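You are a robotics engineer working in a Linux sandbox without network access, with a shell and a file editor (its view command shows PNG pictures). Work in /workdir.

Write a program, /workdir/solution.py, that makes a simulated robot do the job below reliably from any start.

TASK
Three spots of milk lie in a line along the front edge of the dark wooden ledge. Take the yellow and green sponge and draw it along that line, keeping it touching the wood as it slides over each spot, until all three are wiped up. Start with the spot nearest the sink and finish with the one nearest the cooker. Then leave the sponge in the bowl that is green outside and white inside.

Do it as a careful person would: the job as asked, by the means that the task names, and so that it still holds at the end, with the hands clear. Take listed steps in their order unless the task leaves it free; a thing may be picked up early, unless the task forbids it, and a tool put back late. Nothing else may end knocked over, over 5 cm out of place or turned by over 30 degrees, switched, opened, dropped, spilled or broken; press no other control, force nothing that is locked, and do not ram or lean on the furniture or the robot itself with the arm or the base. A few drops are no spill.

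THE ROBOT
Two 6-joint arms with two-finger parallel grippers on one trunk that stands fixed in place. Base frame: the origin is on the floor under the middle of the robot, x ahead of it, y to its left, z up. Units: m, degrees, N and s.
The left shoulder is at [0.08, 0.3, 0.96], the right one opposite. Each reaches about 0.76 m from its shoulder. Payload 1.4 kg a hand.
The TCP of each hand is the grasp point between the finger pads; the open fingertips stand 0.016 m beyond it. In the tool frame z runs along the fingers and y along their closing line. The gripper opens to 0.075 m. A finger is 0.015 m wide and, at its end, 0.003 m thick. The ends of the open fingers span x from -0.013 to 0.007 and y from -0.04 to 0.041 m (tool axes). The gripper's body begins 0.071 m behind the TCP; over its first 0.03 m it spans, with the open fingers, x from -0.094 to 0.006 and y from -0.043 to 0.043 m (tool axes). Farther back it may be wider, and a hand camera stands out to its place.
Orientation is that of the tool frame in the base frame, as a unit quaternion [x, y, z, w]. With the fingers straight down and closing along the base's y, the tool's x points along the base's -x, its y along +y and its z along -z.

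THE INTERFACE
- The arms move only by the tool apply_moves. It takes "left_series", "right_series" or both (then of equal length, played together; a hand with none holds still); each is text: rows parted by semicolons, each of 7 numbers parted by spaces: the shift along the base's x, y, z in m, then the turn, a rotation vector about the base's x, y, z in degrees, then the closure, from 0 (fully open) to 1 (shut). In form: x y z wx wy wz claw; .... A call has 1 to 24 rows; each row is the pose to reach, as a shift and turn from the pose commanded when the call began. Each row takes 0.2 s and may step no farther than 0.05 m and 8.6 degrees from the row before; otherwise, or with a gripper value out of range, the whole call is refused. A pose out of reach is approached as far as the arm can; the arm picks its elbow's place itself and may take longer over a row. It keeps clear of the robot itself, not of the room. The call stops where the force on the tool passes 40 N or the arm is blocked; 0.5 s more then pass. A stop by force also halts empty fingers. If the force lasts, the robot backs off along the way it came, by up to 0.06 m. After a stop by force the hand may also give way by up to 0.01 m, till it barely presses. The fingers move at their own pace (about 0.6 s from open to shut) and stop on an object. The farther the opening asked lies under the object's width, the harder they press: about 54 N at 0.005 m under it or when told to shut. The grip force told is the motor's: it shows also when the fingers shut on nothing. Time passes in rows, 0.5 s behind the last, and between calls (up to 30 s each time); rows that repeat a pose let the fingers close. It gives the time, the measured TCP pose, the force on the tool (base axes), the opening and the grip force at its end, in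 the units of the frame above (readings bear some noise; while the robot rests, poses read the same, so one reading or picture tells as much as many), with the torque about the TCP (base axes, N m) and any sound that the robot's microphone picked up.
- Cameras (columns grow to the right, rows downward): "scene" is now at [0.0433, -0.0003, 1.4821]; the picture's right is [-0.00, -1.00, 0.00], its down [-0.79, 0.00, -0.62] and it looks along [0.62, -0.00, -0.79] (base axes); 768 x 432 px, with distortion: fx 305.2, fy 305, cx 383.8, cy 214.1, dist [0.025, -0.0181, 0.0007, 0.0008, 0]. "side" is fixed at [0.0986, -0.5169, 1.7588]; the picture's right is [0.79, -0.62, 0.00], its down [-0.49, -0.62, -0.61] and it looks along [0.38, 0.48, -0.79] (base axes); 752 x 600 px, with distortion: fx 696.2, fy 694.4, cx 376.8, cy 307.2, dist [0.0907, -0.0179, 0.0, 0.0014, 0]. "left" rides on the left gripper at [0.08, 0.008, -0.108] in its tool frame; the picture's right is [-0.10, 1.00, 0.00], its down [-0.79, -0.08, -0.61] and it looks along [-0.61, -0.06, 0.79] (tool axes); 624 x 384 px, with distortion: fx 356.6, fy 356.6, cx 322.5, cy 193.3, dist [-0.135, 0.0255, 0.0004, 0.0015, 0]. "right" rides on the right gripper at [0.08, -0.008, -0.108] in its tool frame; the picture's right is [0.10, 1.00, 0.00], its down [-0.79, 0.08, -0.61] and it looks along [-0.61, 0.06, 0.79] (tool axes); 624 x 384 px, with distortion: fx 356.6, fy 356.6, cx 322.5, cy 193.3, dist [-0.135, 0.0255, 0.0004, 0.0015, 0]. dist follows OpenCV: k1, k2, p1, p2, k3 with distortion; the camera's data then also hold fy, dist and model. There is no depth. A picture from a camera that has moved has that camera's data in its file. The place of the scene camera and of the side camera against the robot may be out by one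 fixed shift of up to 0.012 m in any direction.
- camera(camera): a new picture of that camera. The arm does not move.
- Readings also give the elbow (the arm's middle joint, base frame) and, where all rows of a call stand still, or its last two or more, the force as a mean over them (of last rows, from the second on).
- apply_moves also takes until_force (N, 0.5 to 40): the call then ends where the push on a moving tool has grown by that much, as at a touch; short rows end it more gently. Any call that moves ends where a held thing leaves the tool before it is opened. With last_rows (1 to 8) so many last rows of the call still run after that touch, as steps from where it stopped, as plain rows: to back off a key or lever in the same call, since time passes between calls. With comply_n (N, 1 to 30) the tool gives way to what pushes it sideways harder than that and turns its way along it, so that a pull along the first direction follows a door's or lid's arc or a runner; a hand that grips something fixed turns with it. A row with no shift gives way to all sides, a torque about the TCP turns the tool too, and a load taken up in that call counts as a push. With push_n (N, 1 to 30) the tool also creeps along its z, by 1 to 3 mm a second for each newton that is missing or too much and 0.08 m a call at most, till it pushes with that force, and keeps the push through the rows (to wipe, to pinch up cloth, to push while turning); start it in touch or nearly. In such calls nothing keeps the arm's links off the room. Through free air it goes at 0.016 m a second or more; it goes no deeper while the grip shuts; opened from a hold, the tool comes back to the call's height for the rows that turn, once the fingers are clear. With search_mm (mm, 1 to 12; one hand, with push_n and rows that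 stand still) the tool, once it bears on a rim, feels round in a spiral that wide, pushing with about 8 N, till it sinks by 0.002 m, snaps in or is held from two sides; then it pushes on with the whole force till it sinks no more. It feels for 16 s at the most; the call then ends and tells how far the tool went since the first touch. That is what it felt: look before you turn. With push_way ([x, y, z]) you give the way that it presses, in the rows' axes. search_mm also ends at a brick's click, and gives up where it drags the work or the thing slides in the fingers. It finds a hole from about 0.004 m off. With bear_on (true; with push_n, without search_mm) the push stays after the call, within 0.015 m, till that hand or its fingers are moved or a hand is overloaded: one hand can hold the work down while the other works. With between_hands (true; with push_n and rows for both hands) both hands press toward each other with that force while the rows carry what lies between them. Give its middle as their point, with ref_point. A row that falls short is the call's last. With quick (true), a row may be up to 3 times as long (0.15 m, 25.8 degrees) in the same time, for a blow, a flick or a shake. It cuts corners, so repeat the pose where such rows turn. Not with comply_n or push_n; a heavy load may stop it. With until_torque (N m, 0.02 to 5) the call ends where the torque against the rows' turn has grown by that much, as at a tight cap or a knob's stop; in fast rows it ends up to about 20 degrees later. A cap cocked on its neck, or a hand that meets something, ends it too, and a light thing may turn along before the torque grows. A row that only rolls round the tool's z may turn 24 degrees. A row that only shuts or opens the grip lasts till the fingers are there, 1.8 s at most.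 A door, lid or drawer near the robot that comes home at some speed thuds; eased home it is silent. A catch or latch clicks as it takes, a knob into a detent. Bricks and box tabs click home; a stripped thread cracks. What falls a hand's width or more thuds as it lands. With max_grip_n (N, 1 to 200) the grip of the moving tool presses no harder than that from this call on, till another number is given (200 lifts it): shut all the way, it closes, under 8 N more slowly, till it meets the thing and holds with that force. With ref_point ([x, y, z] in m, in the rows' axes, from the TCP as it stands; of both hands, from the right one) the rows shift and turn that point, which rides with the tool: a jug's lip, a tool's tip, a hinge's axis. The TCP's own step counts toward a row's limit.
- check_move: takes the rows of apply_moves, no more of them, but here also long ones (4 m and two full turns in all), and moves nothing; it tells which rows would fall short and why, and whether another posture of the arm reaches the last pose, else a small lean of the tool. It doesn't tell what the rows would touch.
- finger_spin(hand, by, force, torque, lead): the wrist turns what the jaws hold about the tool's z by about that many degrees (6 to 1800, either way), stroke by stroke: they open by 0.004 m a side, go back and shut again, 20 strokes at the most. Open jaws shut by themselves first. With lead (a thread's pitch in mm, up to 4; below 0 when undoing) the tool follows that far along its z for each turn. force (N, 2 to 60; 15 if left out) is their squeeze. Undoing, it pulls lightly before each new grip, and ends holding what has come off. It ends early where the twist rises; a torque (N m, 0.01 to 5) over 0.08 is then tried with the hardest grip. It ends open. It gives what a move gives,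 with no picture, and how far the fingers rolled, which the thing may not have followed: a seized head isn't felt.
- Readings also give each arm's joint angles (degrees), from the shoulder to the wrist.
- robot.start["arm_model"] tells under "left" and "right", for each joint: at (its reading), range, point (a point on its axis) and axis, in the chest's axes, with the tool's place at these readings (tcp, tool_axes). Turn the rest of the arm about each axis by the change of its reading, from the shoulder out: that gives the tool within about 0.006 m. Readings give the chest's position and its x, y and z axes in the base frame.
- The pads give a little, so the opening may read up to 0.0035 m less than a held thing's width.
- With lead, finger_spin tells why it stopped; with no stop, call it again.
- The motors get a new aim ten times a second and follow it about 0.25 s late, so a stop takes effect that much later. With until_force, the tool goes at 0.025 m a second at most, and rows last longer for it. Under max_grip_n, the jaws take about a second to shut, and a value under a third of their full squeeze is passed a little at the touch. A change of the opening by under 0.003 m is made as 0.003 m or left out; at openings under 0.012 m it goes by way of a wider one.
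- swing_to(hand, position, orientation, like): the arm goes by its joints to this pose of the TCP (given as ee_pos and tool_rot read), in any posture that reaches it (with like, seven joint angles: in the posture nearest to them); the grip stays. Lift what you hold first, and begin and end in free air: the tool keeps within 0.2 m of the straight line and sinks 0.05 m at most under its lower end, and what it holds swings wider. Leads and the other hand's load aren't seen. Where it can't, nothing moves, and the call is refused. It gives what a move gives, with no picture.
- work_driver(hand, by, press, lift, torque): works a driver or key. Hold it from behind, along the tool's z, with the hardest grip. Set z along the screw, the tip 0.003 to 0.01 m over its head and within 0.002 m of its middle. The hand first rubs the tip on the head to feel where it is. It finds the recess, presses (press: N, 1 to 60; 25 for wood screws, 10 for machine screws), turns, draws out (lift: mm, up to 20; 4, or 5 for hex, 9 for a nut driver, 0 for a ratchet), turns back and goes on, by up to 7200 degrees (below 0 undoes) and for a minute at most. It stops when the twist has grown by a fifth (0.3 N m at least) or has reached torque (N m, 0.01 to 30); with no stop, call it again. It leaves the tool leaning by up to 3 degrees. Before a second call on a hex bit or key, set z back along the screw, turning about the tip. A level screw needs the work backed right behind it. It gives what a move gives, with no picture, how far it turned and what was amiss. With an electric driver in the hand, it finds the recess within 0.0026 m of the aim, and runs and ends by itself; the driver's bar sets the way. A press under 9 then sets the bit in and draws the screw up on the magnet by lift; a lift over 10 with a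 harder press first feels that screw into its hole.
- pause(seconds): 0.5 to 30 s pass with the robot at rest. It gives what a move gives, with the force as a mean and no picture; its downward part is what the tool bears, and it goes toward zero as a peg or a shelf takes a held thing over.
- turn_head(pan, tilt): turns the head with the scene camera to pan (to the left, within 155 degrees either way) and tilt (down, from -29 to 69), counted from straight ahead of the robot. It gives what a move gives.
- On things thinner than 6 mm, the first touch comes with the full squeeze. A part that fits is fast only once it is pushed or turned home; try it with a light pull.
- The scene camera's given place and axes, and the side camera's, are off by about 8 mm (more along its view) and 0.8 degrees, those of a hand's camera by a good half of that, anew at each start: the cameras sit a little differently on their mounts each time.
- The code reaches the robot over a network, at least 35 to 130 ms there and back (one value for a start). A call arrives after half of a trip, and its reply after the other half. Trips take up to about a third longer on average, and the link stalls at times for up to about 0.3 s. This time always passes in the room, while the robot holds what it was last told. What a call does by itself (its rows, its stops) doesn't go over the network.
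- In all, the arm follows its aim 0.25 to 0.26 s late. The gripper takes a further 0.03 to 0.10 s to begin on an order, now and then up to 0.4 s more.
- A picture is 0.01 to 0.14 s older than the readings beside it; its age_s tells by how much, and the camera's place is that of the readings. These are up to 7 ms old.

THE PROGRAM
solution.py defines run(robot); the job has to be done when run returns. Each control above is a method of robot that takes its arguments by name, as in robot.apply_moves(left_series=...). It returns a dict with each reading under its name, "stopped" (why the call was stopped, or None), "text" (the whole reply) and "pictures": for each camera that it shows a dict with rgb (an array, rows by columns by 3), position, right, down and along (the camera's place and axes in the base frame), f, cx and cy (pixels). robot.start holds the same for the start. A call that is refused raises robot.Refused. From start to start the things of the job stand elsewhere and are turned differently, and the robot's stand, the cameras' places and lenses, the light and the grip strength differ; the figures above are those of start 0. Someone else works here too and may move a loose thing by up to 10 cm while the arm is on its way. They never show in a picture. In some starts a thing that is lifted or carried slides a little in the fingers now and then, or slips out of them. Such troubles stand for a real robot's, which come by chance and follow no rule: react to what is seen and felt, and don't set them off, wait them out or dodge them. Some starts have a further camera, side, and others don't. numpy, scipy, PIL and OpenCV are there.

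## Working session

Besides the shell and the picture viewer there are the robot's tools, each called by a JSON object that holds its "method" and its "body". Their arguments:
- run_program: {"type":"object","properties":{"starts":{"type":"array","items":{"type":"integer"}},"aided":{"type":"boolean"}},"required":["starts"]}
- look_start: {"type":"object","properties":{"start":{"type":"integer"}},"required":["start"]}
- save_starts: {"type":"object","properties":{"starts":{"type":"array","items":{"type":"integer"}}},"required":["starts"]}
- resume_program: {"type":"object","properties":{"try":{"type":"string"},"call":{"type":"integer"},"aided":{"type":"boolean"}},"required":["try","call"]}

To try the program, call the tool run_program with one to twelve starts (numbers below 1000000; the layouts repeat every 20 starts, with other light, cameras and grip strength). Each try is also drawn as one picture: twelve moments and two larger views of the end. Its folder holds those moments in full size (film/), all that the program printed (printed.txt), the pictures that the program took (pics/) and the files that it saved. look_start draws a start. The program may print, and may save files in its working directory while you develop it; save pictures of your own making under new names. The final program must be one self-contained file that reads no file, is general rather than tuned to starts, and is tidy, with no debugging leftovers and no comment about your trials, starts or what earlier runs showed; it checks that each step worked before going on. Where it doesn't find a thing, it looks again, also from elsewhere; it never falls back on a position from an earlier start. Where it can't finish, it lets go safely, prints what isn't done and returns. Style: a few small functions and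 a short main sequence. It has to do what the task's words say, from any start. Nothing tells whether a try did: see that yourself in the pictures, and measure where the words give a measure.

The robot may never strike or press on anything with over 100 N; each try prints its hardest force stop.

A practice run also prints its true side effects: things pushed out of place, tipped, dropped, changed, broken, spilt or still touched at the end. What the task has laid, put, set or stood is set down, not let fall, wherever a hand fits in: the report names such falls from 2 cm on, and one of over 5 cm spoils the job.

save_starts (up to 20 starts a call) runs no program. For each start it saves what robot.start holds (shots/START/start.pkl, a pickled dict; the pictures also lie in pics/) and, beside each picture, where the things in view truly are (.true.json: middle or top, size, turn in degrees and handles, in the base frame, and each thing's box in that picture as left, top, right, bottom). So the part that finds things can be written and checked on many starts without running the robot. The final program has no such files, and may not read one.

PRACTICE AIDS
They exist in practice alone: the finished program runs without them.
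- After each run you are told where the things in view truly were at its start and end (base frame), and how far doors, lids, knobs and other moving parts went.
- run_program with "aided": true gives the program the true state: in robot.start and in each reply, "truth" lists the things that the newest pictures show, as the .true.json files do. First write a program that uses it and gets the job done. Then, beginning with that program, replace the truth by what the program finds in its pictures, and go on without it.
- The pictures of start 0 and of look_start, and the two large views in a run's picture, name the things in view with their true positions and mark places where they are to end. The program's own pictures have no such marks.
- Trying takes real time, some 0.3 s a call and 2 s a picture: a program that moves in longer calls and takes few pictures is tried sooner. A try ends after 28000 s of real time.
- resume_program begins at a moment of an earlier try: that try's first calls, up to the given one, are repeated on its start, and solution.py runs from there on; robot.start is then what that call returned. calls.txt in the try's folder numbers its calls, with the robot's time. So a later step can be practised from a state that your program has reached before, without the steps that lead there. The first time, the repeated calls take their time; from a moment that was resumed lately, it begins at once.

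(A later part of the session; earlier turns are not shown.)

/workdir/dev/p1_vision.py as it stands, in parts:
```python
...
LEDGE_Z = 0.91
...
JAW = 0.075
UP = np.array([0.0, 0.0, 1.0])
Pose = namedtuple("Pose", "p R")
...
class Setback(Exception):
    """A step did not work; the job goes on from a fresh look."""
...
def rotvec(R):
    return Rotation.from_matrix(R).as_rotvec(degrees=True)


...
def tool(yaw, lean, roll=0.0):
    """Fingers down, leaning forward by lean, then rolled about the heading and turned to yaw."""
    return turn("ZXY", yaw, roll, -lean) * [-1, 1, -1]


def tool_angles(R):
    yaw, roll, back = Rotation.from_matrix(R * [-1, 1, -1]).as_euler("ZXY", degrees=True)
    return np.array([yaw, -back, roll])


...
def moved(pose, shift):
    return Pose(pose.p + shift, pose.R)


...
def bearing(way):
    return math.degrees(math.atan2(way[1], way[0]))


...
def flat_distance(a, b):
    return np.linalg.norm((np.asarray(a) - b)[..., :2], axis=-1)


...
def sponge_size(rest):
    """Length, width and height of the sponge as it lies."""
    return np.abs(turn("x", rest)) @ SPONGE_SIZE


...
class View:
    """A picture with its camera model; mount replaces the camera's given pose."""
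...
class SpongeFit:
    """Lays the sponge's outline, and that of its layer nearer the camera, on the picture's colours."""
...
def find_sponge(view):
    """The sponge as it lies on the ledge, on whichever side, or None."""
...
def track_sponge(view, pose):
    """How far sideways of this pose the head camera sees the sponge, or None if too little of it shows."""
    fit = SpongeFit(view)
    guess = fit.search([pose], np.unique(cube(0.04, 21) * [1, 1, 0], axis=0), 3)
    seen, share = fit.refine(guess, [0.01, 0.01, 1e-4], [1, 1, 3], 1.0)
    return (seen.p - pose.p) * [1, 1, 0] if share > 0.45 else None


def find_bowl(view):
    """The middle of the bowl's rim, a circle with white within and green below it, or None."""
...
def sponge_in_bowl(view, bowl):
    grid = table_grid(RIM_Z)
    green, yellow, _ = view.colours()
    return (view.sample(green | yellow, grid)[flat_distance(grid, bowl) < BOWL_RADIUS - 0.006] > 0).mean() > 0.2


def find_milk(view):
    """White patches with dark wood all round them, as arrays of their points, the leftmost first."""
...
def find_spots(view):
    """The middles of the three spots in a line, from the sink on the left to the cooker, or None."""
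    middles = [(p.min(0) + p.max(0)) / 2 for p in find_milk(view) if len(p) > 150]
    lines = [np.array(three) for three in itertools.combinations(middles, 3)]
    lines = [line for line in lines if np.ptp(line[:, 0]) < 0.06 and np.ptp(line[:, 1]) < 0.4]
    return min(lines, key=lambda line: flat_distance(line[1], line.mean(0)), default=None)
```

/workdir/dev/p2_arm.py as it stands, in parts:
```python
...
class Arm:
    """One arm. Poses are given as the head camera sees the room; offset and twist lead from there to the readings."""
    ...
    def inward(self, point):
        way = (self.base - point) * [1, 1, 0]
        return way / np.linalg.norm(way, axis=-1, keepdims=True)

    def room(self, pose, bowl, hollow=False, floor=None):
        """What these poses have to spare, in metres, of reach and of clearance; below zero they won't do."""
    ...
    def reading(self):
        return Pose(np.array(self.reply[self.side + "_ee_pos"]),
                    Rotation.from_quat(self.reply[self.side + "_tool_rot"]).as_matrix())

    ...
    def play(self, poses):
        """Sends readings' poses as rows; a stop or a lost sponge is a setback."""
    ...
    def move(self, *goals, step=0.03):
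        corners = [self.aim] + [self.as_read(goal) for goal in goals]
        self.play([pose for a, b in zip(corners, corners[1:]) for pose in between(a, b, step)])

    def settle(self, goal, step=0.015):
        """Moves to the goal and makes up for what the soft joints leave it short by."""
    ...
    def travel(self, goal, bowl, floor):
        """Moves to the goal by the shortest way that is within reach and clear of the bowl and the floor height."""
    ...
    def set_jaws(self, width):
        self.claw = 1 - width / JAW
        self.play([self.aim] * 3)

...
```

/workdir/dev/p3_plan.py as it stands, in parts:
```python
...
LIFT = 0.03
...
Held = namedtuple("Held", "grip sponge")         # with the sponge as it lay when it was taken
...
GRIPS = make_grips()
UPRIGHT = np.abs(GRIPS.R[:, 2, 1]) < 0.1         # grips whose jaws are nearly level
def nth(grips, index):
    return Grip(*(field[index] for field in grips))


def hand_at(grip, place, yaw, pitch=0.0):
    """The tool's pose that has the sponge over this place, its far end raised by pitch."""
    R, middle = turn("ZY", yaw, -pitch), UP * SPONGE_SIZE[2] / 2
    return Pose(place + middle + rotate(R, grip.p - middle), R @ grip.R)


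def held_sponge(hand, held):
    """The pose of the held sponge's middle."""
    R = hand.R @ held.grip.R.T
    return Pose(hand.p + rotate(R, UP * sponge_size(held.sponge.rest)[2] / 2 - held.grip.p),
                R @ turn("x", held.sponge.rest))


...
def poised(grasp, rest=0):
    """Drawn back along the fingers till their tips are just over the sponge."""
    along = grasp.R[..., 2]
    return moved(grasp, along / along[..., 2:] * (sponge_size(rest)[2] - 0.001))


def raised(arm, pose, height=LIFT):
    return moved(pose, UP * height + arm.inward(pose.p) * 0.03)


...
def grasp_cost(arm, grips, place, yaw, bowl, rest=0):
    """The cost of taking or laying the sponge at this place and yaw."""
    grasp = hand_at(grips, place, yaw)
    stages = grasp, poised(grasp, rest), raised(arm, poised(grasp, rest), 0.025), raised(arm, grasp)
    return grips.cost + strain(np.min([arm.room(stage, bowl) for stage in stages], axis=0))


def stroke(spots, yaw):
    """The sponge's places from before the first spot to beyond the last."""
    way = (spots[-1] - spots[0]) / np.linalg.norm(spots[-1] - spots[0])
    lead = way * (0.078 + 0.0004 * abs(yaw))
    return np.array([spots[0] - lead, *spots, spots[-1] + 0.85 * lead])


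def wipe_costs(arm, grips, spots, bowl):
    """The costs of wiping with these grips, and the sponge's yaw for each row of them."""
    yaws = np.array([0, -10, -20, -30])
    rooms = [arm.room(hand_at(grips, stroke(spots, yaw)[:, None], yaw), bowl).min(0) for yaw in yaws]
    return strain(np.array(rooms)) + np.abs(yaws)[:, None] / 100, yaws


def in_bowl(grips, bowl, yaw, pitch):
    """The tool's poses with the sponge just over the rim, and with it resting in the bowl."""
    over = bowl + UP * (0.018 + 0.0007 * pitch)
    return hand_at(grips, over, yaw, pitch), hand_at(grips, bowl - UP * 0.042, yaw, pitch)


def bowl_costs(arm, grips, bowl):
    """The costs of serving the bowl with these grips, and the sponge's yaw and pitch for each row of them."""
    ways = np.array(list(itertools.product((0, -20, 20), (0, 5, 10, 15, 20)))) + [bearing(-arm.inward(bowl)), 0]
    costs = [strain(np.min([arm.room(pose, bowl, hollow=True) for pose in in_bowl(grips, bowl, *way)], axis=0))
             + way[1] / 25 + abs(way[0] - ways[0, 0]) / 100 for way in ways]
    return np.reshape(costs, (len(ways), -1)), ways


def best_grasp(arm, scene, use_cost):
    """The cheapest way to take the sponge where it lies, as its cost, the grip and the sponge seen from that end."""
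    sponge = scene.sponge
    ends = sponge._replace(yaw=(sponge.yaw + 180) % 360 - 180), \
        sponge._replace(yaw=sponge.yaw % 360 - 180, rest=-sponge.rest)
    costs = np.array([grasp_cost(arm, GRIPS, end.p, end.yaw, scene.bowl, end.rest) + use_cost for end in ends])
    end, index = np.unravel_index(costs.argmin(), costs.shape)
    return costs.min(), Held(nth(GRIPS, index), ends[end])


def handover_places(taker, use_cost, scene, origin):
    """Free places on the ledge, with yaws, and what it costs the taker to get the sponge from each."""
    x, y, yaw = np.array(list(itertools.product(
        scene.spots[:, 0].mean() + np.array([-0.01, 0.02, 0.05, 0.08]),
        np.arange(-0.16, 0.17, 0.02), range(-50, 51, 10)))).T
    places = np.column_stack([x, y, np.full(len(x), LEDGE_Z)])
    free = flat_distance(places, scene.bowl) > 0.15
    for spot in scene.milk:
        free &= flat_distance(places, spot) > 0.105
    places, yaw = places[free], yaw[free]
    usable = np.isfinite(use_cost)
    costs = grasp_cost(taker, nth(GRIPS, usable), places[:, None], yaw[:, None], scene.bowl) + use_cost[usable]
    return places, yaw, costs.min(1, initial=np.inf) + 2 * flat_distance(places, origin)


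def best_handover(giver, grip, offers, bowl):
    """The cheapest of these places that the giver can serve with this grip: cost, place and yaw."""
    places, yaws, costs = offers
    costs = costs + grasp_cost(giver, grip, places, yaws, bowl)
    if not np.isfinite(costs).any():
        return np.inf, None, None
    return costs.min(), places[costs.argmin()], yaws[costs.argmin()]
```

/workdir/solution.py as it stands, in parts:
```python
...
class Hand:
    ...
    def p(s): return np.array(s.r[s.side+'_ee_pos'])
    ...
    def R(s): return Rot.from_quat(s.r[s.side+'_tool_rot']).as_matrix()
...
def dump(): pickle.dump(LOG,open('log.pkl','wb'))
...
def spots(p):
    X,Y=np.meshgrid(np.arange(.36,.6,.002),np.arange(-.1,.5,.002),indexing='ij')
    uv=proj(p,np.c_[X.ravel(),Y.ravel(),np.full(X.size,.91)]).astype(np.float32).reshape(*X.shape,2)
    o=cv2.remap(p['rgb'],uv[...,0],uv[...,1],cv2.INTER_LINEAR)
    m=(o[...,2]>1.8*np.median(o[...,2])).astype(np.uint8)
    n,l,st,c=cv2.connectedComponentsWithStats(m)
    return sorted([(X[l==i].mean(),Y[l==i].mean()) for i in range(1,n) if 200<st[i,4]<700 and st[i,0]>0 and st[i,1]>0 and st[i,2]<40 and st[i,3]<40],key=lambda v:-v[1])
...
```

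```bash
cd /workdir && cat dev/lib0.py dev/e2.py dev/common.py dev/mont.py; cd dev && python t4.py; cat ../shots/2/pics/000_scene.true.json | head -c 2500
```

```text
import numpy as np, cv2, pickle, math
from scipy.spatial.transform import Rotation as Rot
DOWN=np.diag([-1.,1,-1])
def tool(yaw,lean,roll=0):
    return Rot.from_euler('ZXY',[yaw,roll,-lean],degrees=True).as_matrix()@DOWN
def angles(R):
    y,r,l=Rot.from_matrix(R@DOWN).as_euler('ZXY',degrees=True); return np.round([y,-l,r],1)
LOG=[]
class Hand:
    def __init__(s,robot,side):
        s.robot=robot;s.side=side;s.r=robot.start;s.claw=0;s.cp=s.p.copy();s.cR=s.R.copy()
    @property
    def p(s): return np.array(s.r[s.side+'_ee_pos'])
    @property
    def R(s): return Rot.from_quat(s.r[s.side+'_tool_rot']).as_matrix()
    def show(s,tag):
        r=s.r;d=s.side
        print(f"{tag:10s} t={r['clock']:.1f} {d} p={s.p} err={np.round((s.p-s.cp)*1000,1)} ang={angles(s.R)} cang={angles(s.cR)} F={r[d+'_contact_force']} w={r[d+'_gripper_width']} gf={r[d+'_gripper_force']} q={r[d+'_joint angles']} stop={r['stopped']}")
    def go(s,p=None,R=None,claw=None,step=.03,hold=0,tag='go',**kw):
        p=s.cp if p is None else np.array(p,float);R=s.cR if R is None else R
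        if claw is not None: s.claw=claw
        while True:
            d=p-s.cp;w=Rot.from_matrix(R@s.cR.T).as_rotvec(degrees=True)
            n=max(1,math.ceil(np.linalg.norm(d)/step),math.ceil(np.linalg.norm(w)/7));m=min(n,24-hold)
            rows=[np.r_[d*k/n,w*k/n,s.claw] for k in list(range(1,m+1))+[m]*hold]
            s.r=s.robot.apply_moves(**{s.side+'_series':';'.join(' '.join('%.5f'%v for v in r) for r in rows)},**kw)
            s.cp=s.cp+d*m/n;s.cR=Rot.from_rotvec(w*m/n,degrees=True).as_matrix()@s.cR
            s.show(tag)
            extra=[l for l in s.r['text'].split('\n') if not l.startswith(('left','right','chest','head','clock'))]
            if extra: print('   >>',extra)
            if m==n or s.r['stopped']: return s.r
    def snap(s,tag,*cams):
        for c in cams:
            r=s.robot.camera(camera=c);LOG.append((tag,c,r))
        return r
def dump(): pickle.dump(LOG,open('log.pkl','wb'))
def sponge_truth(r):
    t=[t for t in (r['truth']['things'] if isinstance(r['truth'],dict) else r['truth']) if t['name']=='sponge']
    if not t: return None
    t=t[0];c=np.array(t['corners'])[:,:2]
    e=[c[1]-c[0],c[2]-c[1]]; e.sort(key=lambda v:-np.linalg.norm(v))
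    return np.array(t['centre']),(np.degrees(np.arctan2(e[0][1],e[0][0]))+90)%180-90,t
def K(p): return np.array([[p['f'],0,p['cx']],[0,p.get('fy',p['f']),p['cy']],[0,0,1.]])
def axes(p): return np.array([p['right'],p['down'],p['along']],float)
def proj(p,P):
    c=(np.asarray(P,float).reshape(-1,3)-p['position'])@axes(p).T
    return cv2.projectPoints(c,np.zeros(3),np.zeros(3),K(p),np.asarray(p['dist'],float))[0].reshape(-1,2)
def spots(p):
    X,Y=np.meshgrid(np.arange(.36,.6,.002),np.arange(-.1,.5,.002),indexing='ij')
    uv=proj(p,np.c_[X.ravel(),Y.ravel(),np.full(X.size,.91)]).astype(np.float32).reshape(*X.shape,2)
    o=cv2.remap(p['rgb'],uv[...,0],uv[...,1],cv2.INTER_LINEAR)
    m=(o[...,2]>1.8*np.median(o[...,2])).astype(np.uint8)
    n,l,st,c=cv2.connectedComponentsWithStats(m)
    return sorted([(X[l==i].mean(),Y[l==i].mean()) for i in range(1,n) if 200<st[i,4]<700 and st[i,0]>0 and st[i,1]>0 and st[i,2]<40 and st[i,3]<40],key=lambda v:-v[1])
def run(robot):
    L=Hand(robot,'left');R=Hand(robot,'right')
    c,yaw,_=sponge_truth(robot.start)
    try:
        L.go(L.cp+[-.01,0,.08],tool(0,10));L.go([.25,.48,1.02],tool(30,20))
        R.go(R.cp+[-.01,0,.08],tool(0,10));R.go([.27,-.40,1.02],tool(-10,20))
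        robot.turn_head(pan=5,tilt=52)
        r=R.snap('park','scene');S=np.array(spots(r['pictures']['scene']));print(S)
        T=tool(yaw,33);ax=np.array([np.cos(np.radians(yaw)),np.sin(np.radians(yaw)),0])
        L.go([.36,.2,1.01],T)
        L.go(c+[0,0,.055]-.055*ax,T);L.snap('look','left','scene')
        L.go(L.cp+(c-.04*T[:,2]-L.p));L.snap('low','left')
        L.go(L.cp+(c+[0,0,.004]-L.p),step=.01);r=L.snap('at','left');print(sponge_truth(r))
        L.go(claw=.42,hold=3,tag='close');z0=L.p[2]
        L.go(L.cp+[0,0,.03]);L.snap('lift','left')
        L.go([S[0,0],S[0,1]+.075,z0+.03],tool(0,33));r=L.snap('start','left','scene');print(sponge_truth(r))
        L.go([S[0,0],S[0,1]+.075,z0-.012],step=.01)
        for y in np.arange(S[0,1]+.045,S[2,1]-.08,-.03):
            L.go([S[0,0],y,z0-.012],step=.01,tag='wipe');r=L.snap('w','left');print(sponge_truth(r))
        L.snap('wiped','scene')
        L.go(L.cp+[0,0,.012]);L.go(claw=0,hold=3);L.go(L.cp-.08*T[:,2]);L.go([.36,.2,1.01],T);L.go([.25,.48,1.02],tool(30,20));L.snap('end','scene')
    finally: dump()
import pickle,json,numpy as np,cv2
from scipy.spatial.transform import Rotation as Rot
def load(s): return pickle.load(open(f'/workdir/shots/{s}/start.pkl','rb'))
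def truth(s,cam='scene'):
    t={}
    for c in ('left','right','side','scene'):
        try:
            for th in json.load(open(f'/workdir/shots/{s}/pics/000_{c}.true.json'))['things']: t[th['name']]=th
        except FileNotFoundError: pass
    return t
def K(p): return np.array([[p['f'],0,p['cx']],[0,p.get('fy',p['f']),p['cy']],[0,0,1.]])
def axes(p): return np.array([p['right'],p['down'],p['along']],float)
def proj(p,P):
    P=np.asarray(P,float).reshape(-1,3)
    c=(P-p['position'])@axes(p).T
    uv,_=cv2.projectPoints(c,np.zeros(3),np.zeros(3),K(p),np.asarray(p['dist'],float))
    return uv.reshape(-1,2)
def back(p,uv,z):
    n=cv2.undistortPoints(np.asarray(uv,float).reshape(-1,1,2),K(p),np.asarray(p['dist'],float)).reshape(-1,2)
    d=np.c_[n,np.ones(len(n))]@axes(p)
    return p['position']+d*((z-p['position'][2])/d[:,2])[:,None]
def ortho(p,z,x0=.3,x1=.8,y0=-.5,y1=.6,res=.002):
    xs=np.arange(x1,x0,-res);ys=np.arange(y1,y0,-res)
    X,Y=np.meshgrid(xs,ys,indexing='ij')
    uv=proj(p,np.c_[X.ravel(),Y.ravel(),np.full(X.size,z)]).astype(np.float32).reshape(*X.shape,2)
    return cv2.remap(p['rgb'],uv[...,0],uv[...,1],cv2.INTER_LINEAR),X,Y
import sys,cv2,numpy as np,glob
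def mont(files,out,cols=3,w=520):
    ims=[]
    for f in files:
        i=cv2.imread(f) if isinstance(f,str) else f
        i=cv2.resize(i,(w,int(w*i.shape[0]/i.shape[1])),interpolation=cv2.INTER_AREA)
        if isinstance(f,str): cv2.putText(i,'/'.join(f.split('/')[-3::2]),(4,14),0,.45,(0,255,255),1)
        ims.append(i)
    h=max(i.shape[0] for i in ims);ims=[np.pad(i,((0,h-i.shape[0]),(0,0),(0,0))) for i in ims]
    while len(ims)%cols: ims.append(ims[0]*0)
    cv2.imwrite(out,np.vstack([np.hstack(ims[k:k+cols]) for k in range(0,len(ims),cols)]))
if __name__=='__main__': mont(sys.argv[3:],'/workdir/dev/v.png',int(sys.argv[1]),int(sys.argv[2]))
[35.45674166 67.6980415  58.5587034  81.01437489 28.18557795] 0.05608724030389539 [35.7, 35.4, 0.0, 67.7, 58.5, 99.6, 28.6]
[ 33.74624052  61.70870872  64.92143657 117.08970893  53.13118224] 0.04454027130663896 [51.8, 33.7, 0.0, 61.8, 64.9, 117.1, 53.3]
 0 direct inf (l-0 r  0 b 0) |l 2.26 (l38 r 14 b 0) y-115 ->2.13 [ 0.46 -0.12] -50 |r 0.03 (l30 r  0 b 0) y  65 ->0.30 [ 0.46 -0.12] -30 |wipe 0.17 (l38 r  0 b 0) ->0.64 [ 0.46 -0.06] -20.0 |bowl 0.44 (l24 r  0 b 0) 0.7s
 1 direct inf (l-0 r  0 b 0) |l inf (l-0 r  0 b 0) y  83 |r 2.92 (l30 r-10 b10) y  83 ->1.97 [ 0.48 -0.04] 0 |wipe 0.03 (l30 r  0 b 0) ->0.55 [0.48 0.02] 10.0 |bowl 0.44 (l24 r  0 b 0) 0.6s
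 2 direct 0.03 (l30 r  0 b 0) |l 0.03 (l30 r  0 b 0) y   7 ->0.13 [ 0.46 -0.02] -50 |r 0.03 (l30 r  0 b 0) y   7 ->0.13 [ 0.46 -0.02] -20 |wipe 0.03 (l30 r  0 b 0) ->0.55 [0.46 0.04] 10.0 |bowl 0.44 (l24 r  0 b 0) 0.4s
 3 direct 1.25 (l38 r  5 b 0) |l 1.25 (l38 r  5 b 0) y -89 ->0.88 [0.51 0.02] -50 |r 2.99 (l30 r-14 b 0) y  91 ->3.37 [ 0.48 -0.  ] 20 |wipe 0.03 (l30 r  0 b 0) ->0.50 [0.42 0.04] 10.0 |bowl 0.44 (l24 r  0 b 0) 0.3s
 4 direct inf (l-0 r  0 b 0) |l inf (l-0 r  0 b 0) y  75 |r inf (l-0 r  0 b 0) y  75 |wipe 0.87 (l42 r  0 b 0) ->1.58 [ 0.53 -0.06] -20.0 |bowl 0.99 (l38 r  0 b 0) 0.4s
 5 direct 0.17 (l38 r  0 b 0) |l 0.17 (l38 r  0 b 0) y  -6 ->0.26 [ 0.46 -0.06] -50 |r 0.03 (l30 r  0 b 0) y  -6 ->0.13 [ 0.46 -0.06] -20 |wipe 0.03 (l30 r  0 b 0) ->0.50 [ 0.46 -0.  ] 0.0 |bowl 0.44 (l24 r  0 b 0) 0.5s
 6 direct inf (l-0 r  0 b 0) |l 2.22 (l38 r-14 b 0) y  24 ->2.00 [ 0.47 -0.06] -40 |r 0.03 (l30 r  0 b 0) y  24 ->0.19 [ 0.47 -0.06] -20 |wipe 0.03 (l30 r  0 b 0) ->0.50 [ 0.47 -0.02] 0.0 |bowl 0.44 (l24 r  0 b 0) 0.6s
 7 direct inf (l-0 r  0 b 0) |l inf (l-0 r  0 b 0) y  66 |r 2.92 (l30 r-10 b10) y  66 ->1.93 [ 0.45 -0.  ] 10 |wipe 0.03 (l30 r  0 b 0) ->0.55 [0.45 0.04] 10.0 |bowl 0.50 (l30 r  0 b 0) 0.4s
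 8 direct 1.80 (l42 r  0 b 0) |l 1.59 (l45 r  0 b 0) y  -3 ->1.36 [ 0.51 -0.06] -50 |r 0.03 (l30 r  0 b 0) y  -3 ->0.62 [ 0.51 -0.06] -20 |wipe 0.17 (l38 r  0 b 0) ->1.44 [ 0.51 -0.02] 0.0 |bowl 1.25 (l34 r  0 b 0) 0.4s
 9 direct 0.03 (l30 r  0 b 0) |l 0.03 (l30 r  0 b 0) y  -8 ->0.08 [ 0.45 -0.02] -50 |r 0.03 (l30 r  0 b 0) y  -8 ->0.08 [ 0.45 -0.02] -20 |wipe 0.03 (l30 r  0 b 0) ->0.52 [0.45 0.02] 20.0 |bowl 0.44 (l24 r  0 b 0) 0.4s
10 direct 0.17 (l38 r  0 b 0) |l 0.17 (l38 r  0 b 0) y  -4 ->0.39 [ 0.55 -0.02] -40 |r 0.10 (l34 r  0 b 0) y  -4 ->1.34 [ 0.55 -0.02] 0 |wipe 0.17 (l38 r  0 b 0) ->2.93 [0.55 0.04] 10.0 |bowl 2.45 (l38 r  0 b10) 0.2s
11 direct 3.37 (l45 r  5 b20) |l 3.17 (l45 r  5 b20) y -68 ->2.90 [ 0.48 -0.1 ] -50 |r 2.82 (l18 r 14 b 0) y -68 ->2.33 [ 0.48 -0.1 ] -50 |wipe 0.27 (l38 r  0 b 0) ->0.68 [ 0.48 -0.06] -20.0 |bowl 0.50 (l30 r  0 b 0) 0.5s
12 direct 3.72 (l45 r -5 b20) |l 3.52 (l45 r -5 b20) y -13 ->2.80 [ 0.48 -0.08] -40 |r 0.37 (l38 r  0 b 0) y -13 ->0.49 [ 0.48 -0.06] -30 |wipe 0.10 (l34 r  0 b 0) ->0.85 [ 0.48 -0.02] -20.0 |bowl 0.73 (l38 r  0 b 0) 0.6s
13 direct 1.85 (l42 r  5 b 0) |l 1.72 (l45 r  5 b 0) y -85 ->1.81 [ 0.48 -0.04] -50 |r 1.58 (l24 r-10 b 0) y  95 ->2.05 [ 0.48 -0.06] 0 |wipe 0.03 (l30 r  0 b 0) ->0.79 [ 0.48 -0.  ] -10.0 |bowl 0.73 (l38 r  0 b 0) 0.5s
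14 direct 0.33 (l38 r  0 b 0) |l 0.33 (l38 r  0 b 0) y   3 ->0.30 [ 0.49 -0.06] -50 |r 0.03 (l30 r  0 b 0) y   3 ->0.17 [ 0.49 -0.06] -20 |wipe 0.10 (l34 r  0 b 0) ->0.62 [ 0.49 -0.02] -10.0 |bowl 0.50 (l30 r  0 b 0) 0.4s
15 direct 0.79 (l38 r -5 b 0) |l 0.79 (l38 r -5 b 0) y  26 ->0.85 [0.52 0.02] -50 |r 0.10 (l34 r  0 b 0) y  26 ->0.17 [0.49 0.02] 0 |wipe 0.03 (l30 r  0 b 0) ->0.79 [0.46 0.08] 10.0 |bowl 0.73 (l38 r  0 b 0) 0.5s
16 direct inf (l-0 r  0 b 0) |l inf (l-0 r  0 b 0) y  18 |r 0.03 (l30 r  0 b 0) y  18 ->1.74 [ 0.52 -0.12] -30 |wipe 0.93 (l42 r  0 b 0) ->1.96 [ 0.52 -0.08] -30.0 |bowl 1.37 (l38 r  0 b 0) 0.3s
17 direct 0.54 (l38 r  0 b 0) |l 0.54 (l38 r  0 b 0) y  -2 ->0.34 [ 0.48 -0.08] -40 |r 0.03 (l30 r  0 b 0) y  -2 ->0.23 [ 0.48 -0.06] -20 |wipe 0.08 (l30 r  0 b 0) ->0.55 [ 0.48 -0.02] -10.0 |bowl 0.44 (l24 r  0 b 0) 0.5s
18 direct 3.63 (l45 r  5 b20) |l 3.44 (l45 r  5 b20) y -77 ->3.24 [ 0.54 -0.06] -50 |r 1.82 (l24 r-14 b 0) y 103 |wipe 0.37 (l38 r  0 b 0) ->2.06 [ 0.54 -0.02] -10.0 |bowl 1.87 (l34 r  0 b 0) 0.4s
19 direct 1.02 (l42 r  0 b 0) |l 1.02 (l42 r  0 b 0) y -66 ->0.72 [ 0.46 -0.06] -50 |r 2.20 (l18 r-14 b 0) y 114 ->3.69 [ 0.46 -0.06] 10 |wipe 0.03 (l30 r  0 b 0) ->0.55 [ 0.46 -0.02] -20.0 |bowl 0.50 (l30 r  0 b 0) 0.6s
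{"time_s": 0.0, "things": [{"name": "sponge", "centre": [0.441, -0.038, 0.926], "corners": [[0.489, -0.063, 0.927], [0.482, -0.003, 0.913], [0.393, -0.013, 0.913], [0.4, -0.073, 0.913]], "top_z": 0.942, "box": [369, 181, 411, 233]}, {"name": "cereal bowl", "centre": [0.497, -0.203, 0.944], "size": [0.15, 0.148, 0.068], "yaw": 104.0, "tilt": 0, "foot_top_z": [0.91, 0.978], "box": [436, 135, 517, 202]}, {"name": "seasoning jar", "centre": [0.693, 0.188, 0.973], "size": [0.058, 0.057, 0.126], "yaw": -20.0, "tilt": 0, "foot_top_z": [0.91, 1.036], "box": [260, 79, 299, 133]}, {"name": "seasoning jar flip lid", "centre": [0.693, 0.188, 1.04], "handles": [[0.682, 0.159, 1.04]], "moves": "turns", "axis": [-0.94, 0.34, 0.0], "pivot": [0.703, 0.215, 1.036], "now": -0.0, "shut_open": [0.0, 150.0], "box": [258, 67, 289, 86]}, {"name": "spinach leaf", "centre": [0.746, 0.372, 0.918], "size": [0.071, 0.037, 0.009], "yaw": -69.0, "tilt": 6, "foot_top_z": [0.91, 0.927], "box": [194, 105, 225, 116]}]}
```

View /workdir/shots/4/pics/000_scene.png

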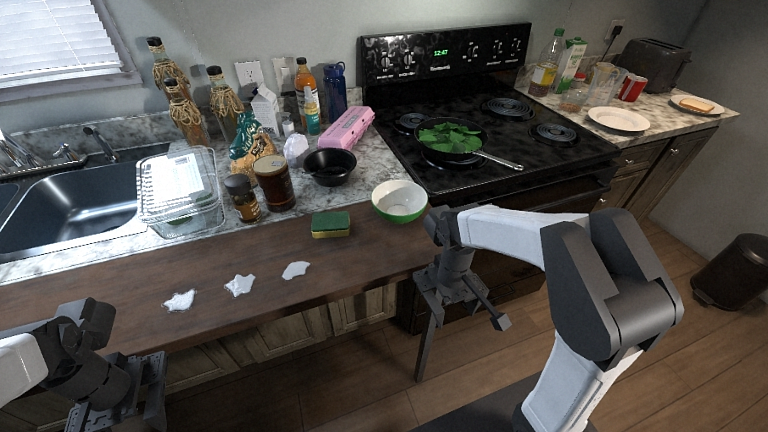

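```bash
cd /workdir/dev && cat > p4_job.py <<'EOF'


# ---------------------------------------------------------------- the steps

SQUEEZE = 0.62           # the share of its width that the gripped sponge keeps
PRESS = 0.009            # how far the wiping arm aims below where the wood stops it
HEAD_ANGLES = ((5, 52), (-10, 56), (20, 48), (5, 60))
Scene = namedtuple("Scene", "sponge bowl spots milk")


def survey(robot, spots):
    """Finds the things, turning the head if one is missing. The sponge is None once it is in the bowl."""
    for pan, tilt in HEAD_ANGLES:
        robot.turn_head(pan=pan, tilt=tilt)
        view = head_view(robot)
        bowl, line = find_bowl(view), find_spots(view) if spots is None else spots
        if bowl is None or line is None:
            continue
        milk = [p.mean(0) for p in find_milk(view) if flat_distance(line, p.mean(0)).min() < 0.05]
        if sponge_in_bowl(view, bowl):
            return Scene(None, bowl, line, milk)
        sponge = find_sponge(view)
        if sponge:
            return Scene(sponge, bowl, line, milk)
    raise Setback("the sponge, the bowl or the three spots cannot be seen")


def head_view(robot):
    return View(robot.camera(camera="scene")["pictures"]["scene"])


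def approach(arm, held, bowl):
    """Brings the open fingers just over the sponge, guided by the hand camera; returns the pose of the grip."""
    grip, sponge = held
    grasp = hand_at(grip, sponge.p, sponge.yaw)
    ready = poised(grasp, sponge.rest)
    arm.travel(raised(arm, ready, 0.025), bowl, LEDGE_Z + sponge_size(sponge.rest)[2] + 0.015)
    arm.sight(sponge, 0.035)
    if min(arm.room(pose, bowl) for pose in (ready, grasp)) < -0.003:
        raise Setback("the sponge is out of reach for this grip")
    for _ in range(4):
        arm.settle(ready)
        arm.sight(sponge, 0.01)
        if abs((arm.pose.p - ready.p) @ ready.R[:, 1]) < 0.002:
            break
    return grasp


def take(arm, held, bowl):
    grasp = approach(arm, held, bowl)
    arm.move(grasp, step=0.01)
    arm.sight(held.sponge, 0.006)
    arm.settle(grasp)
    arm.set_jaws(SQUEEZE * sponge_size(held.sponge.rest)[1])
    if not arm.gripping:
        raise Setback("the fingers did not get the sponge")
    arm.held = held
    arm.move(moved(grasp, UP * 0.01), raised(arm, grasp), step=0.015)


def withdraw(arm, bowl):
    """Opens the fingers, draws them back and parks the arm."""
    arm.held = None
    arm.set_jaws(JAW)
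    if flat_distance(arm.pose.p, arm.home.p) > 0.03:
        arm.move(poised(arm.pose), raised(arm, poised(arm.pose)), step=0.015)
        arm.travel(arm.home, bowl, LEDGE_Z + 0.075)


def lay(arm, place, yaw, bowl):
    down = hand_at(arm.held.grip, place, yaw)
    arm.travel(raised(arm, down), bowl, LEDGE_Z + 0.015)
    arm.move(moved(down, UP * 0.01), step=0.015)
    arm.settle(down)
    withdraw(arm, bowl)


def align(arm):
    """Sets the arm's offset right by where the head camera sees the held sponge."""
    shift = track_sponge(head_view(arm.robot), held_sponge(arm.pose, arm.held))
    note("align", shift)
    if shift is not None:
        arm.offset = arm.offset - shift


def lane(arm, scene):
    """Poses that carry the sponge past the milk, as far behind it as the arm reaches."""
    for back, pitch in itertools.product((0.095, 0.08, 0.06, 0.04, 0.02, 0), (0, 5, 10)):
        places = scene.spots[[-1, 0]] + [[back, -0.04, LIFT], [back, 0.06, LIFT]]
        poses = [hand_at(arm.held.grip, p + UP * 0.0005 * pitch, bearing(-arm.inward(p)), pitch) for p in places]
        if min(arm.room(pose, scene.bowl) for pose in poses) > 0.008:
            break
    note("lane", back, pitch)
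    return poses


def touch_down(arm, pose):
    """Lowers the sponge till the wood holds the hand back; returns how far under this pose the arm then aims."""
    arm.settle(moved(pose, UP * 0.006))
    free_lag = max(arm.reading.p[2] - arm.aim.p[2], 0)
    for _ in range(8):
        arm.play([moved(arm.aim, UP * -0.004)] * 2)
        if arm.reading.p[2] - arm.aim.p[2] > free_lag + PRESS:
            return pose.p[2] + arm.offset[2] - arm.aim.p[2]
    raise Setback("the sponge did not meet the wood")


def wipe(arm, scene):
    """Draws the held sponge over the three spots in one stroke, from the sink to the cooker."""
    grip = arm.held.grip
    costs, yaws = wipe_costs(arm, grip, scene.spots, scene.bowl)
    yaw = yaws[costs[:, 0].argmin()]
    first, *others = (hand_at(grip, place, yaw) for place in stroke(scene.spots, yaw))
    behind = lane(arm, scene)
    arm.travel(behind[0], scene.bowl, LEDGE_Z + 0.015)
    arm.move(behind[1], moved(first, UP * LIFT))
    arm.settle(moved(first, UP * 0.015))
    align(arm)
    depth = touch_down(arm, first)
    note("depth", depth, yaw)
    for pose in others:
        arm.move(moved(pose, UP * -depth), step=0.01)
        note("stroke", arm)
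    arm.move(moved(arm.pose, UP * 0.01), raised(arm, arm.pose), step=0.015)


def serve(arm, scene):
    """Sets the held sponge down in the bowl."""
    bowl = find_bowl(head_view(arm.robot))
    note("bowl", bowl, scene.bowl)
    bowl = scene.bowl if bowl is None else bowl
    costs, ways = bowl_costs(arm, arm.held.grip, bowl)
    if not np.isfinite(costs).any():
        raise Setback("the bowl is out of reach for this grip")
    over, down = in_bowl(arm.held.grip, bowl, *ways[costs[:, 0].argmin()])
    arm.travel(over, bowl, LEDGE_Z + 0.015)
    arm.settle(over)
    align(arm)
    note("bowl over", find_bowl(head_view(arm.robot)), bowl)
    arm.settle(over)
    arm.move(down, step=0.008)
    note("down", arm)
    withdraw(arm, bowl)


def wiping_costs(arm, scene):
    return np.where(UPRIGHT, wipe_costs(arm, GRIPS, scene.spots, scene.bowl)[0].min(0), np.inf)


def serving_costs(arm, scene):
    return np.where(UPRIGHT, bowl_costs(arm, GRIPS, scene.bowl)[0].min(0), np.inf)


def fetch(arm, arms, scene, use_cost):
    """Takes the sponge with a grip fit for its use and returns True, or else lays it handier for that."""
    cost, held = best_grasp(arm, scene, use_cost)
    transfer = best_transfer(arms, scene, handover_places(arm, use_cost, scene, scene.sponge.p))
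    note("fetch", arm.side, cost, held, transfer)
    if cost < transfer[0] + 0.7:
        take(arm, held, scene.bowl)
        return True
    if not np.isfinite(transfer[0]):
        raise Setback("neither arm can get at the sponge")
    _, giver, held, place, yaw = transfer
    take(giver, held, scene.bowl)
    lay(giver, place, yaw, scene.bowl)
    return False


def hand_over(giver, taker, scene):
    clean = scene._replace(milk=[])
    offers = handover_places(taker, serving_costs(taker, scene), clean, giver.pose.p)
    cost, place, yaw = best_handover(giver, giver.held.grip, offers, scene.bowl)
    note("hand over", cost, place, yaw)
    if not np.isfinite(cost):
        place, yaw = scene.spots[-1], 0
    lay(giver, place, yaw, scene.bowl)


def run(robot):
    arms = left, right = Arm(robot, "left"), Arm(robot, "right")
    for arm in arms:
        arm.move(Pose(arm.pose.p + [-0.015, 0, 0.08], tool(0, 10)), arm.home)
    scene, strokes = None, 0
    for _ in range(12):
        try:
            scene = survey(robot, scene and scene.spots)
            note("scene", scene)
            if scene.sponge is None:
                break
            if strokes == 0 or scene.milk and strokes < 3:
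                if fetch(left, arms, scene, wiping_costs(left, scene)):
                    wipe(left, scene)
                    strokes += 1
                    hand_over(left, right, scene)
            elif fetch(right, arms, scene, serving_costs(right, scene)):
                serve(right, scene)
        except Setback as setback:
            print("Setback:", setback)
            for arm in arms:
                if arm.held:
                    lay(arm, arm.held.sponge.p, arm.held.sponge.yaw, scene.bowl)
                withdraw(arm, scene and scene.bowl)
EOF
python - <<'EOF'
import re
s=open('/workdir/dev/p3_plan.py').read()
old=s[s.index('def best_grasp('):s.index('def handover_places(')]
new='''def grasps(arm, scene, use_cost):
    """The ways to take the sponge where it lies, from either end, each with its cost; the cheapest first."""
    sponge = scene.sponge
    ends = sponge._replace(yaw=(sponge.yaw + 180) % 360 - 180), \\
        sponge._replace(yaw=sponge.yaw % 360 - 180, rest=-sponge.rest)
    costs = [grasp_cost(arm, GRIPS, end.p, end.yaw, scene.bowl, end.rest) + use_cost for end in ends]
    ways = [(cost, Held(nth(GRIPS, i), end)) for end, row in zip(ends, costs) for i, cost in enumerate(row)]
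    return sorted(ways, key=lambda way: way[0])


def best_grasp(arm, scene, use_cost):
    return grasps(arm, scene, use_cost)[0]


'''
s=s.replace(old,new)
s+='''

def best_transfer(arms, scene, offers):
    """The cheapest way to bring the sponge to one of these places: cost, arm, grip, place and yaw."""
    plans = []
    for arm in arms:
        for cost, held in grasps(arm, scene, 0)[:15]:
            lay_cost, place, yaw = best_handover(arm, held.grip, offers, scene.bowl)
            plans.append((cost - held.grip.cost + lay_cost, arm, held, place, yaw))
    return min(plans, key=lambda plan: plan[0])
'''
open('/workdir/dev/p3_plan.py','w').write(s)
EOF
cat > p9_dev.py <<'EOF'


# ---------------------------------------------------------------- development only
import pickle, traceback
np.set_printoptions(precision=4, suppress=True, linewidth=220)
LOG, CLOCK = [], [0.0]


def fmt(v):
    if isinstance(v, Arm):
        r, d = v.reply, v.side
        return (f"{d} pose={v.pose.p} ang={tool_angles(v.pose.R).round(1)} lag={((v.reading.p - v.aim.p) * 1000).round(1)} "
                f"F={r[d + '_contact_force']} w={r[d + '_gripper_width']} gf={r[d + '_gripper_force']}")
    if isinstance(v, Held):
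        return f"Held(ang={tool_angles(v.grip.R).round(0)} p={v.grip.p} yaw={v.sponge.yaw:.0f} rest={v.sponge.rest})"
    if isinstance(v, Scene):
        return f"sponge={v.sponge} bowl={v.bowl} spots={v.spots[:, :2].round(3).tolist()} milk={len(v.milk)}"
    if isinstance(v, tuple):
        return "(" + ", ".join(a.side if isinstance(a, Arm) else fmt(a) for a in v) + ")"
    return f"{v:.3f}" if isinstance(v, float) else str(v)


def note(*values):
    print(f"[{CLOCK[0]:6.1f}]", *map(fmt, values))


class Spy:
    def __init__(self, robot):
        self.robot, self.start, self.Refused, self.n = robot, robot.start, robot.Refused, 0

    def __getattr__(self, name):
        def call(**kw):
            r = getattr(self.robot, name)(**kw)
            self.n += 1
            CLOCK[0] = r.get("clock", CLOCK[0])
            if name == "camera":
                LOG.append((self.n, kw["camera"], r))
                line = ""
                for t in r.get("truth") or []:
                    if t["name"] == "sponge":
                        c = np.array(t["corners"])[:, :2]
                        e = sorted([c[1] - c[0], c[2] - c[1]], key=lambda v: -np.linalg.norm(v))[0]
                        line += f" sponge {t['centre']} yaw {(bearing(e) + 90) % 180 - 90:.0f} top {t['top_z']}"
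                    if t["name"] == "cereal bowl":
                        line += f" bowl {t['centre']}"
                print(f"         #{self.n} pic {len(LOG) - 1} {kw['camera']}{line}")
            elif name == "apply_moves":
                d = next(k for k in kw if k.endswith("_series"))[:-7]
                extra = [l for l in r["text"].split("\n") if l and not l.startswith(("left", "right", "chest", "head", "clock"))]
                print(f"         #{self.n} {d[0]} rows={kw[d + '_series'].count(';') + 1} t={r['clock']:.1f} p={r[d + '_ee_pos']} "
                      f"ang={tool_angles(Rotation.from_quat(r[d + '_tool_rot']).as_matrix()).round(1)} F={r[d + '_contact_force']} "
                      f"w={r[d + '_gripper_width']} gf={r[d + '_gripper_force']} {r['stopped'] or ''} {extra or ''}")
            return r
        return call


def _wrap():
    sight = Arm.sight

    def spy_sight(self, *a, **k):
        before = self.offset
        try:
            return sight(self, *a, **k)
        finally:
            note("sight", "offset", (self.offset * 1000).round(1), "twist", rotvec(self.twist).round(1), "share", SHARE[0], self)
    Arm.sight = spy_sight
    refine = SpongeFit.refine

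    def spy_refine(self, *a, **k):
        out = refine(self, *a, **k)
        SHARE[0] = float(out[1])
        return out
    SpongeFit.refine = spy_refine


SHARE = [0.0]
_wrap()
_run = run


def run(robot):
    try:
        _run(Spy(robot))
    except Exception:
        print(traceback.format_exc())
    finally:
        pickle.dump(LOG, open("log.pkl", "wb"))
EOF
cat > build.sh <<'EOF'
#!/bin/bash
cd /workdir/dev
cat p1_vision.py p2_arm.py p3_plan.py p4_job.py p9_dev.py > ../solution.py
python -m py_compile ../solution.py && wc -l ../solution.py
EOF
chmod +x build.sh && ./build.sh
```

```text
920 ../solution.py
```

{"method": "run_program", "body": {"starts": [2], "aided": true}}

```text
start 2: the program ran to its end; ended at 135 s after 102 calls; force stops 0; side effects: none; picture: runs/004_start2/film.png
truly, at the start (base frame, m): sponge middle [0.441, -0.038, 0.926]; cereal bowl middle [0.497, -0.203, 0.944], turned 104.0 degrees; seasoning jar middle [0.693, 0.188, 0.973], turned -20.0 degrees; seasoning jar flip lid middle [0.693, 0.188, 1.04], turned to -0.0 degrees (shut 0.0, open 150.0); spinach leaf middle [0.746, 0.372, 0.918], turned -69.0 degrees
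truly, at the end (base frame, m): sponge middle [0.498, -0.202, 0.95]; cereal bowl middle [0.497, -0.203, 0.944], turned 104.0 degrees; spinach leaf middle [0.722, -0.467, 0.979], turned 10.0 degrees; spinach leaf middle [0.729, -0.48, 0.98], turned -169.0 degrees
truly, parts that move: seasoning jar flip lid turns from 0 (shut) to 150 (open) degrees: -0 at the start, -0 to -0 on the way, -0 at the end; salt canister spout turns from 0 (shut) to 60 (open) degrees: -0 at the start, -0 to -0 on the way, -0 at the end
942 bowl [0.497, -0.203, 0.944]
[ 114.4] sight offset [14.7 -4.6 -2.8] twist [ 2.2 -3.1  4.6] share 0.736 right pose=[0.4557 0.0553 0.9392] ang=[31.6 36.6  0.6] lag=[-3.9 -1.4  2.5] F=[-4.3, -4.4, -0.9] w=0.0749 gf=0.0
         #85 r rows=1 t=115.4 p=[0.4752, 0.0524, 0.9349] ang=[26.  30.6 -0.3] F=[1.3, 2.2, 0.6] w=0.0749 gf=0.0  
         #86 r rows=2 t=116.4 p=[0.4767, 0.0508, 0.9328] ang=[25.8 30.6 -0.4] F=[2.0, 0.9, 1.3] w=0.0749 gf=0.1  
         #87 r rows=3 t=117.7 p=[0.4769, 0.0506, 0.9332] ang=[25.7 30.6 -0.3] F=[-3.6, -2.7, 1.0] w=0.0421 gf=7.6  
         #88 r rows=4 t=119.2 p=[0.4526, 0.0306, 0.9544] ang=[25.7 29.1 -0.8] F=[9.4, 9.0, 2.3] w=0.0421 gf=7.5  
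         #89 pic 17 scene sponge [0.45, 0.026, 0.945] yaw 29 top 0.963 bowl [0.497, -0.203, 0.944]
[ 119.2] bowl None [ 0.493 -0.194  0.978]
         #90 r rows=12 t=122.6 p=[0.4986, -0.2001, 1.0185] ang=[ 8.9 29.8 -1.9] F=[-8.8, -1.0, -5.0] w=0.0421 gf=8.0  
         #91 r rows=1 t=123.3 p=[0.4986, -0.2002, 1.0186] ang=[ 8.9 29.8 -1.9] F=[-5.6, -0.9, -2.2] w=0.0421 gf=7.7  
         #92 r rows=2 t=124.2 p=[0.5052, -0.1986, 1.0181] ang=[ 8.8 30.2 -1.8] F=[-5.0, 0.2, -1.4] w=0.0421 gf=7.5  
         #93 pic 18 scene sponge [0.501, -0.199, 1.013] yaw 12 top 1.031 bowl [0.497, -0.203, 0.944]
[ 124.2] align None
         #94 pic 19 scene sponge [0.501, -0.199, 1.013] yaw 12 top 1.031 bowl [0.497, -0.203, 0.944]
[ 124.2] bowl over [ 0.492 -0.194  0.978] [ 0.493 -0.194  0.978]
         #95 r rows=1 t=125.5 p=[0.5033, -0.1991, 1.0131] ang=[ 8.9 29.6 -1.8] F=[8.5, 3.2, 3.7] w=0.0421 gf=7.8  
         #96 r rows=2 t=126.4 p=[0.5029, -0.2, 1.0158] ang=[ 8.9 29.6 -1.8] F=[-2.2, 0.0, -2.4] w=0.0421 gf=7.0  
         #97 r rows=9 t=128.8 p=[0.5037, -0.1995, 0.9539] ang=[ 8.9 29.6 -1.8] F=[5.5, 1.9, 2.2] w=0.0421 gf=7.8  
[ 128.8] down right pose=[ 0.489  -0.1949  0.9567] ang=[13.5 33.1 -0.2] lag=[-0.1  0.  -3.5] F=[5.5, 1.9, 2.2] w=0.0421 gf=7.8
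         #98 r rows=3 t=130.1 p=[0.5027, -0.1998, 0.9535] ang=[ 9.  29.8 -1.9] F=[3.2, 0.8, 0.9] w=0.0749 gf=0.0  
         #99 r rows=6 t=131.9 p=[0.4555, -0.211, 1.0152] ang=[ 9.1 30.  -2. ] F=[4.6, 0.0, -0.1] w=0.0749 gf=0.1  
         #100 r rows=9 t=134.2 p=[0.2856, -0.4061, 1.0178] ang=[-14.6  17.6  -3.1] F=[-0.5, -0.9, -0.5] w=0.0749 gf=0.0  
         #102 pic 20 scene sponge [0.498, -0.202, 0.95] yaw 13 top 0.968 bowl [0.497, -0.203, 0.944]
[ 135.3] scene sponge=None bowl=[ 0.488 -0.194  0.978] spots=[[0.474, 0.355], [0.474, 0.233], [0.473, 0.111]] milk=0
```

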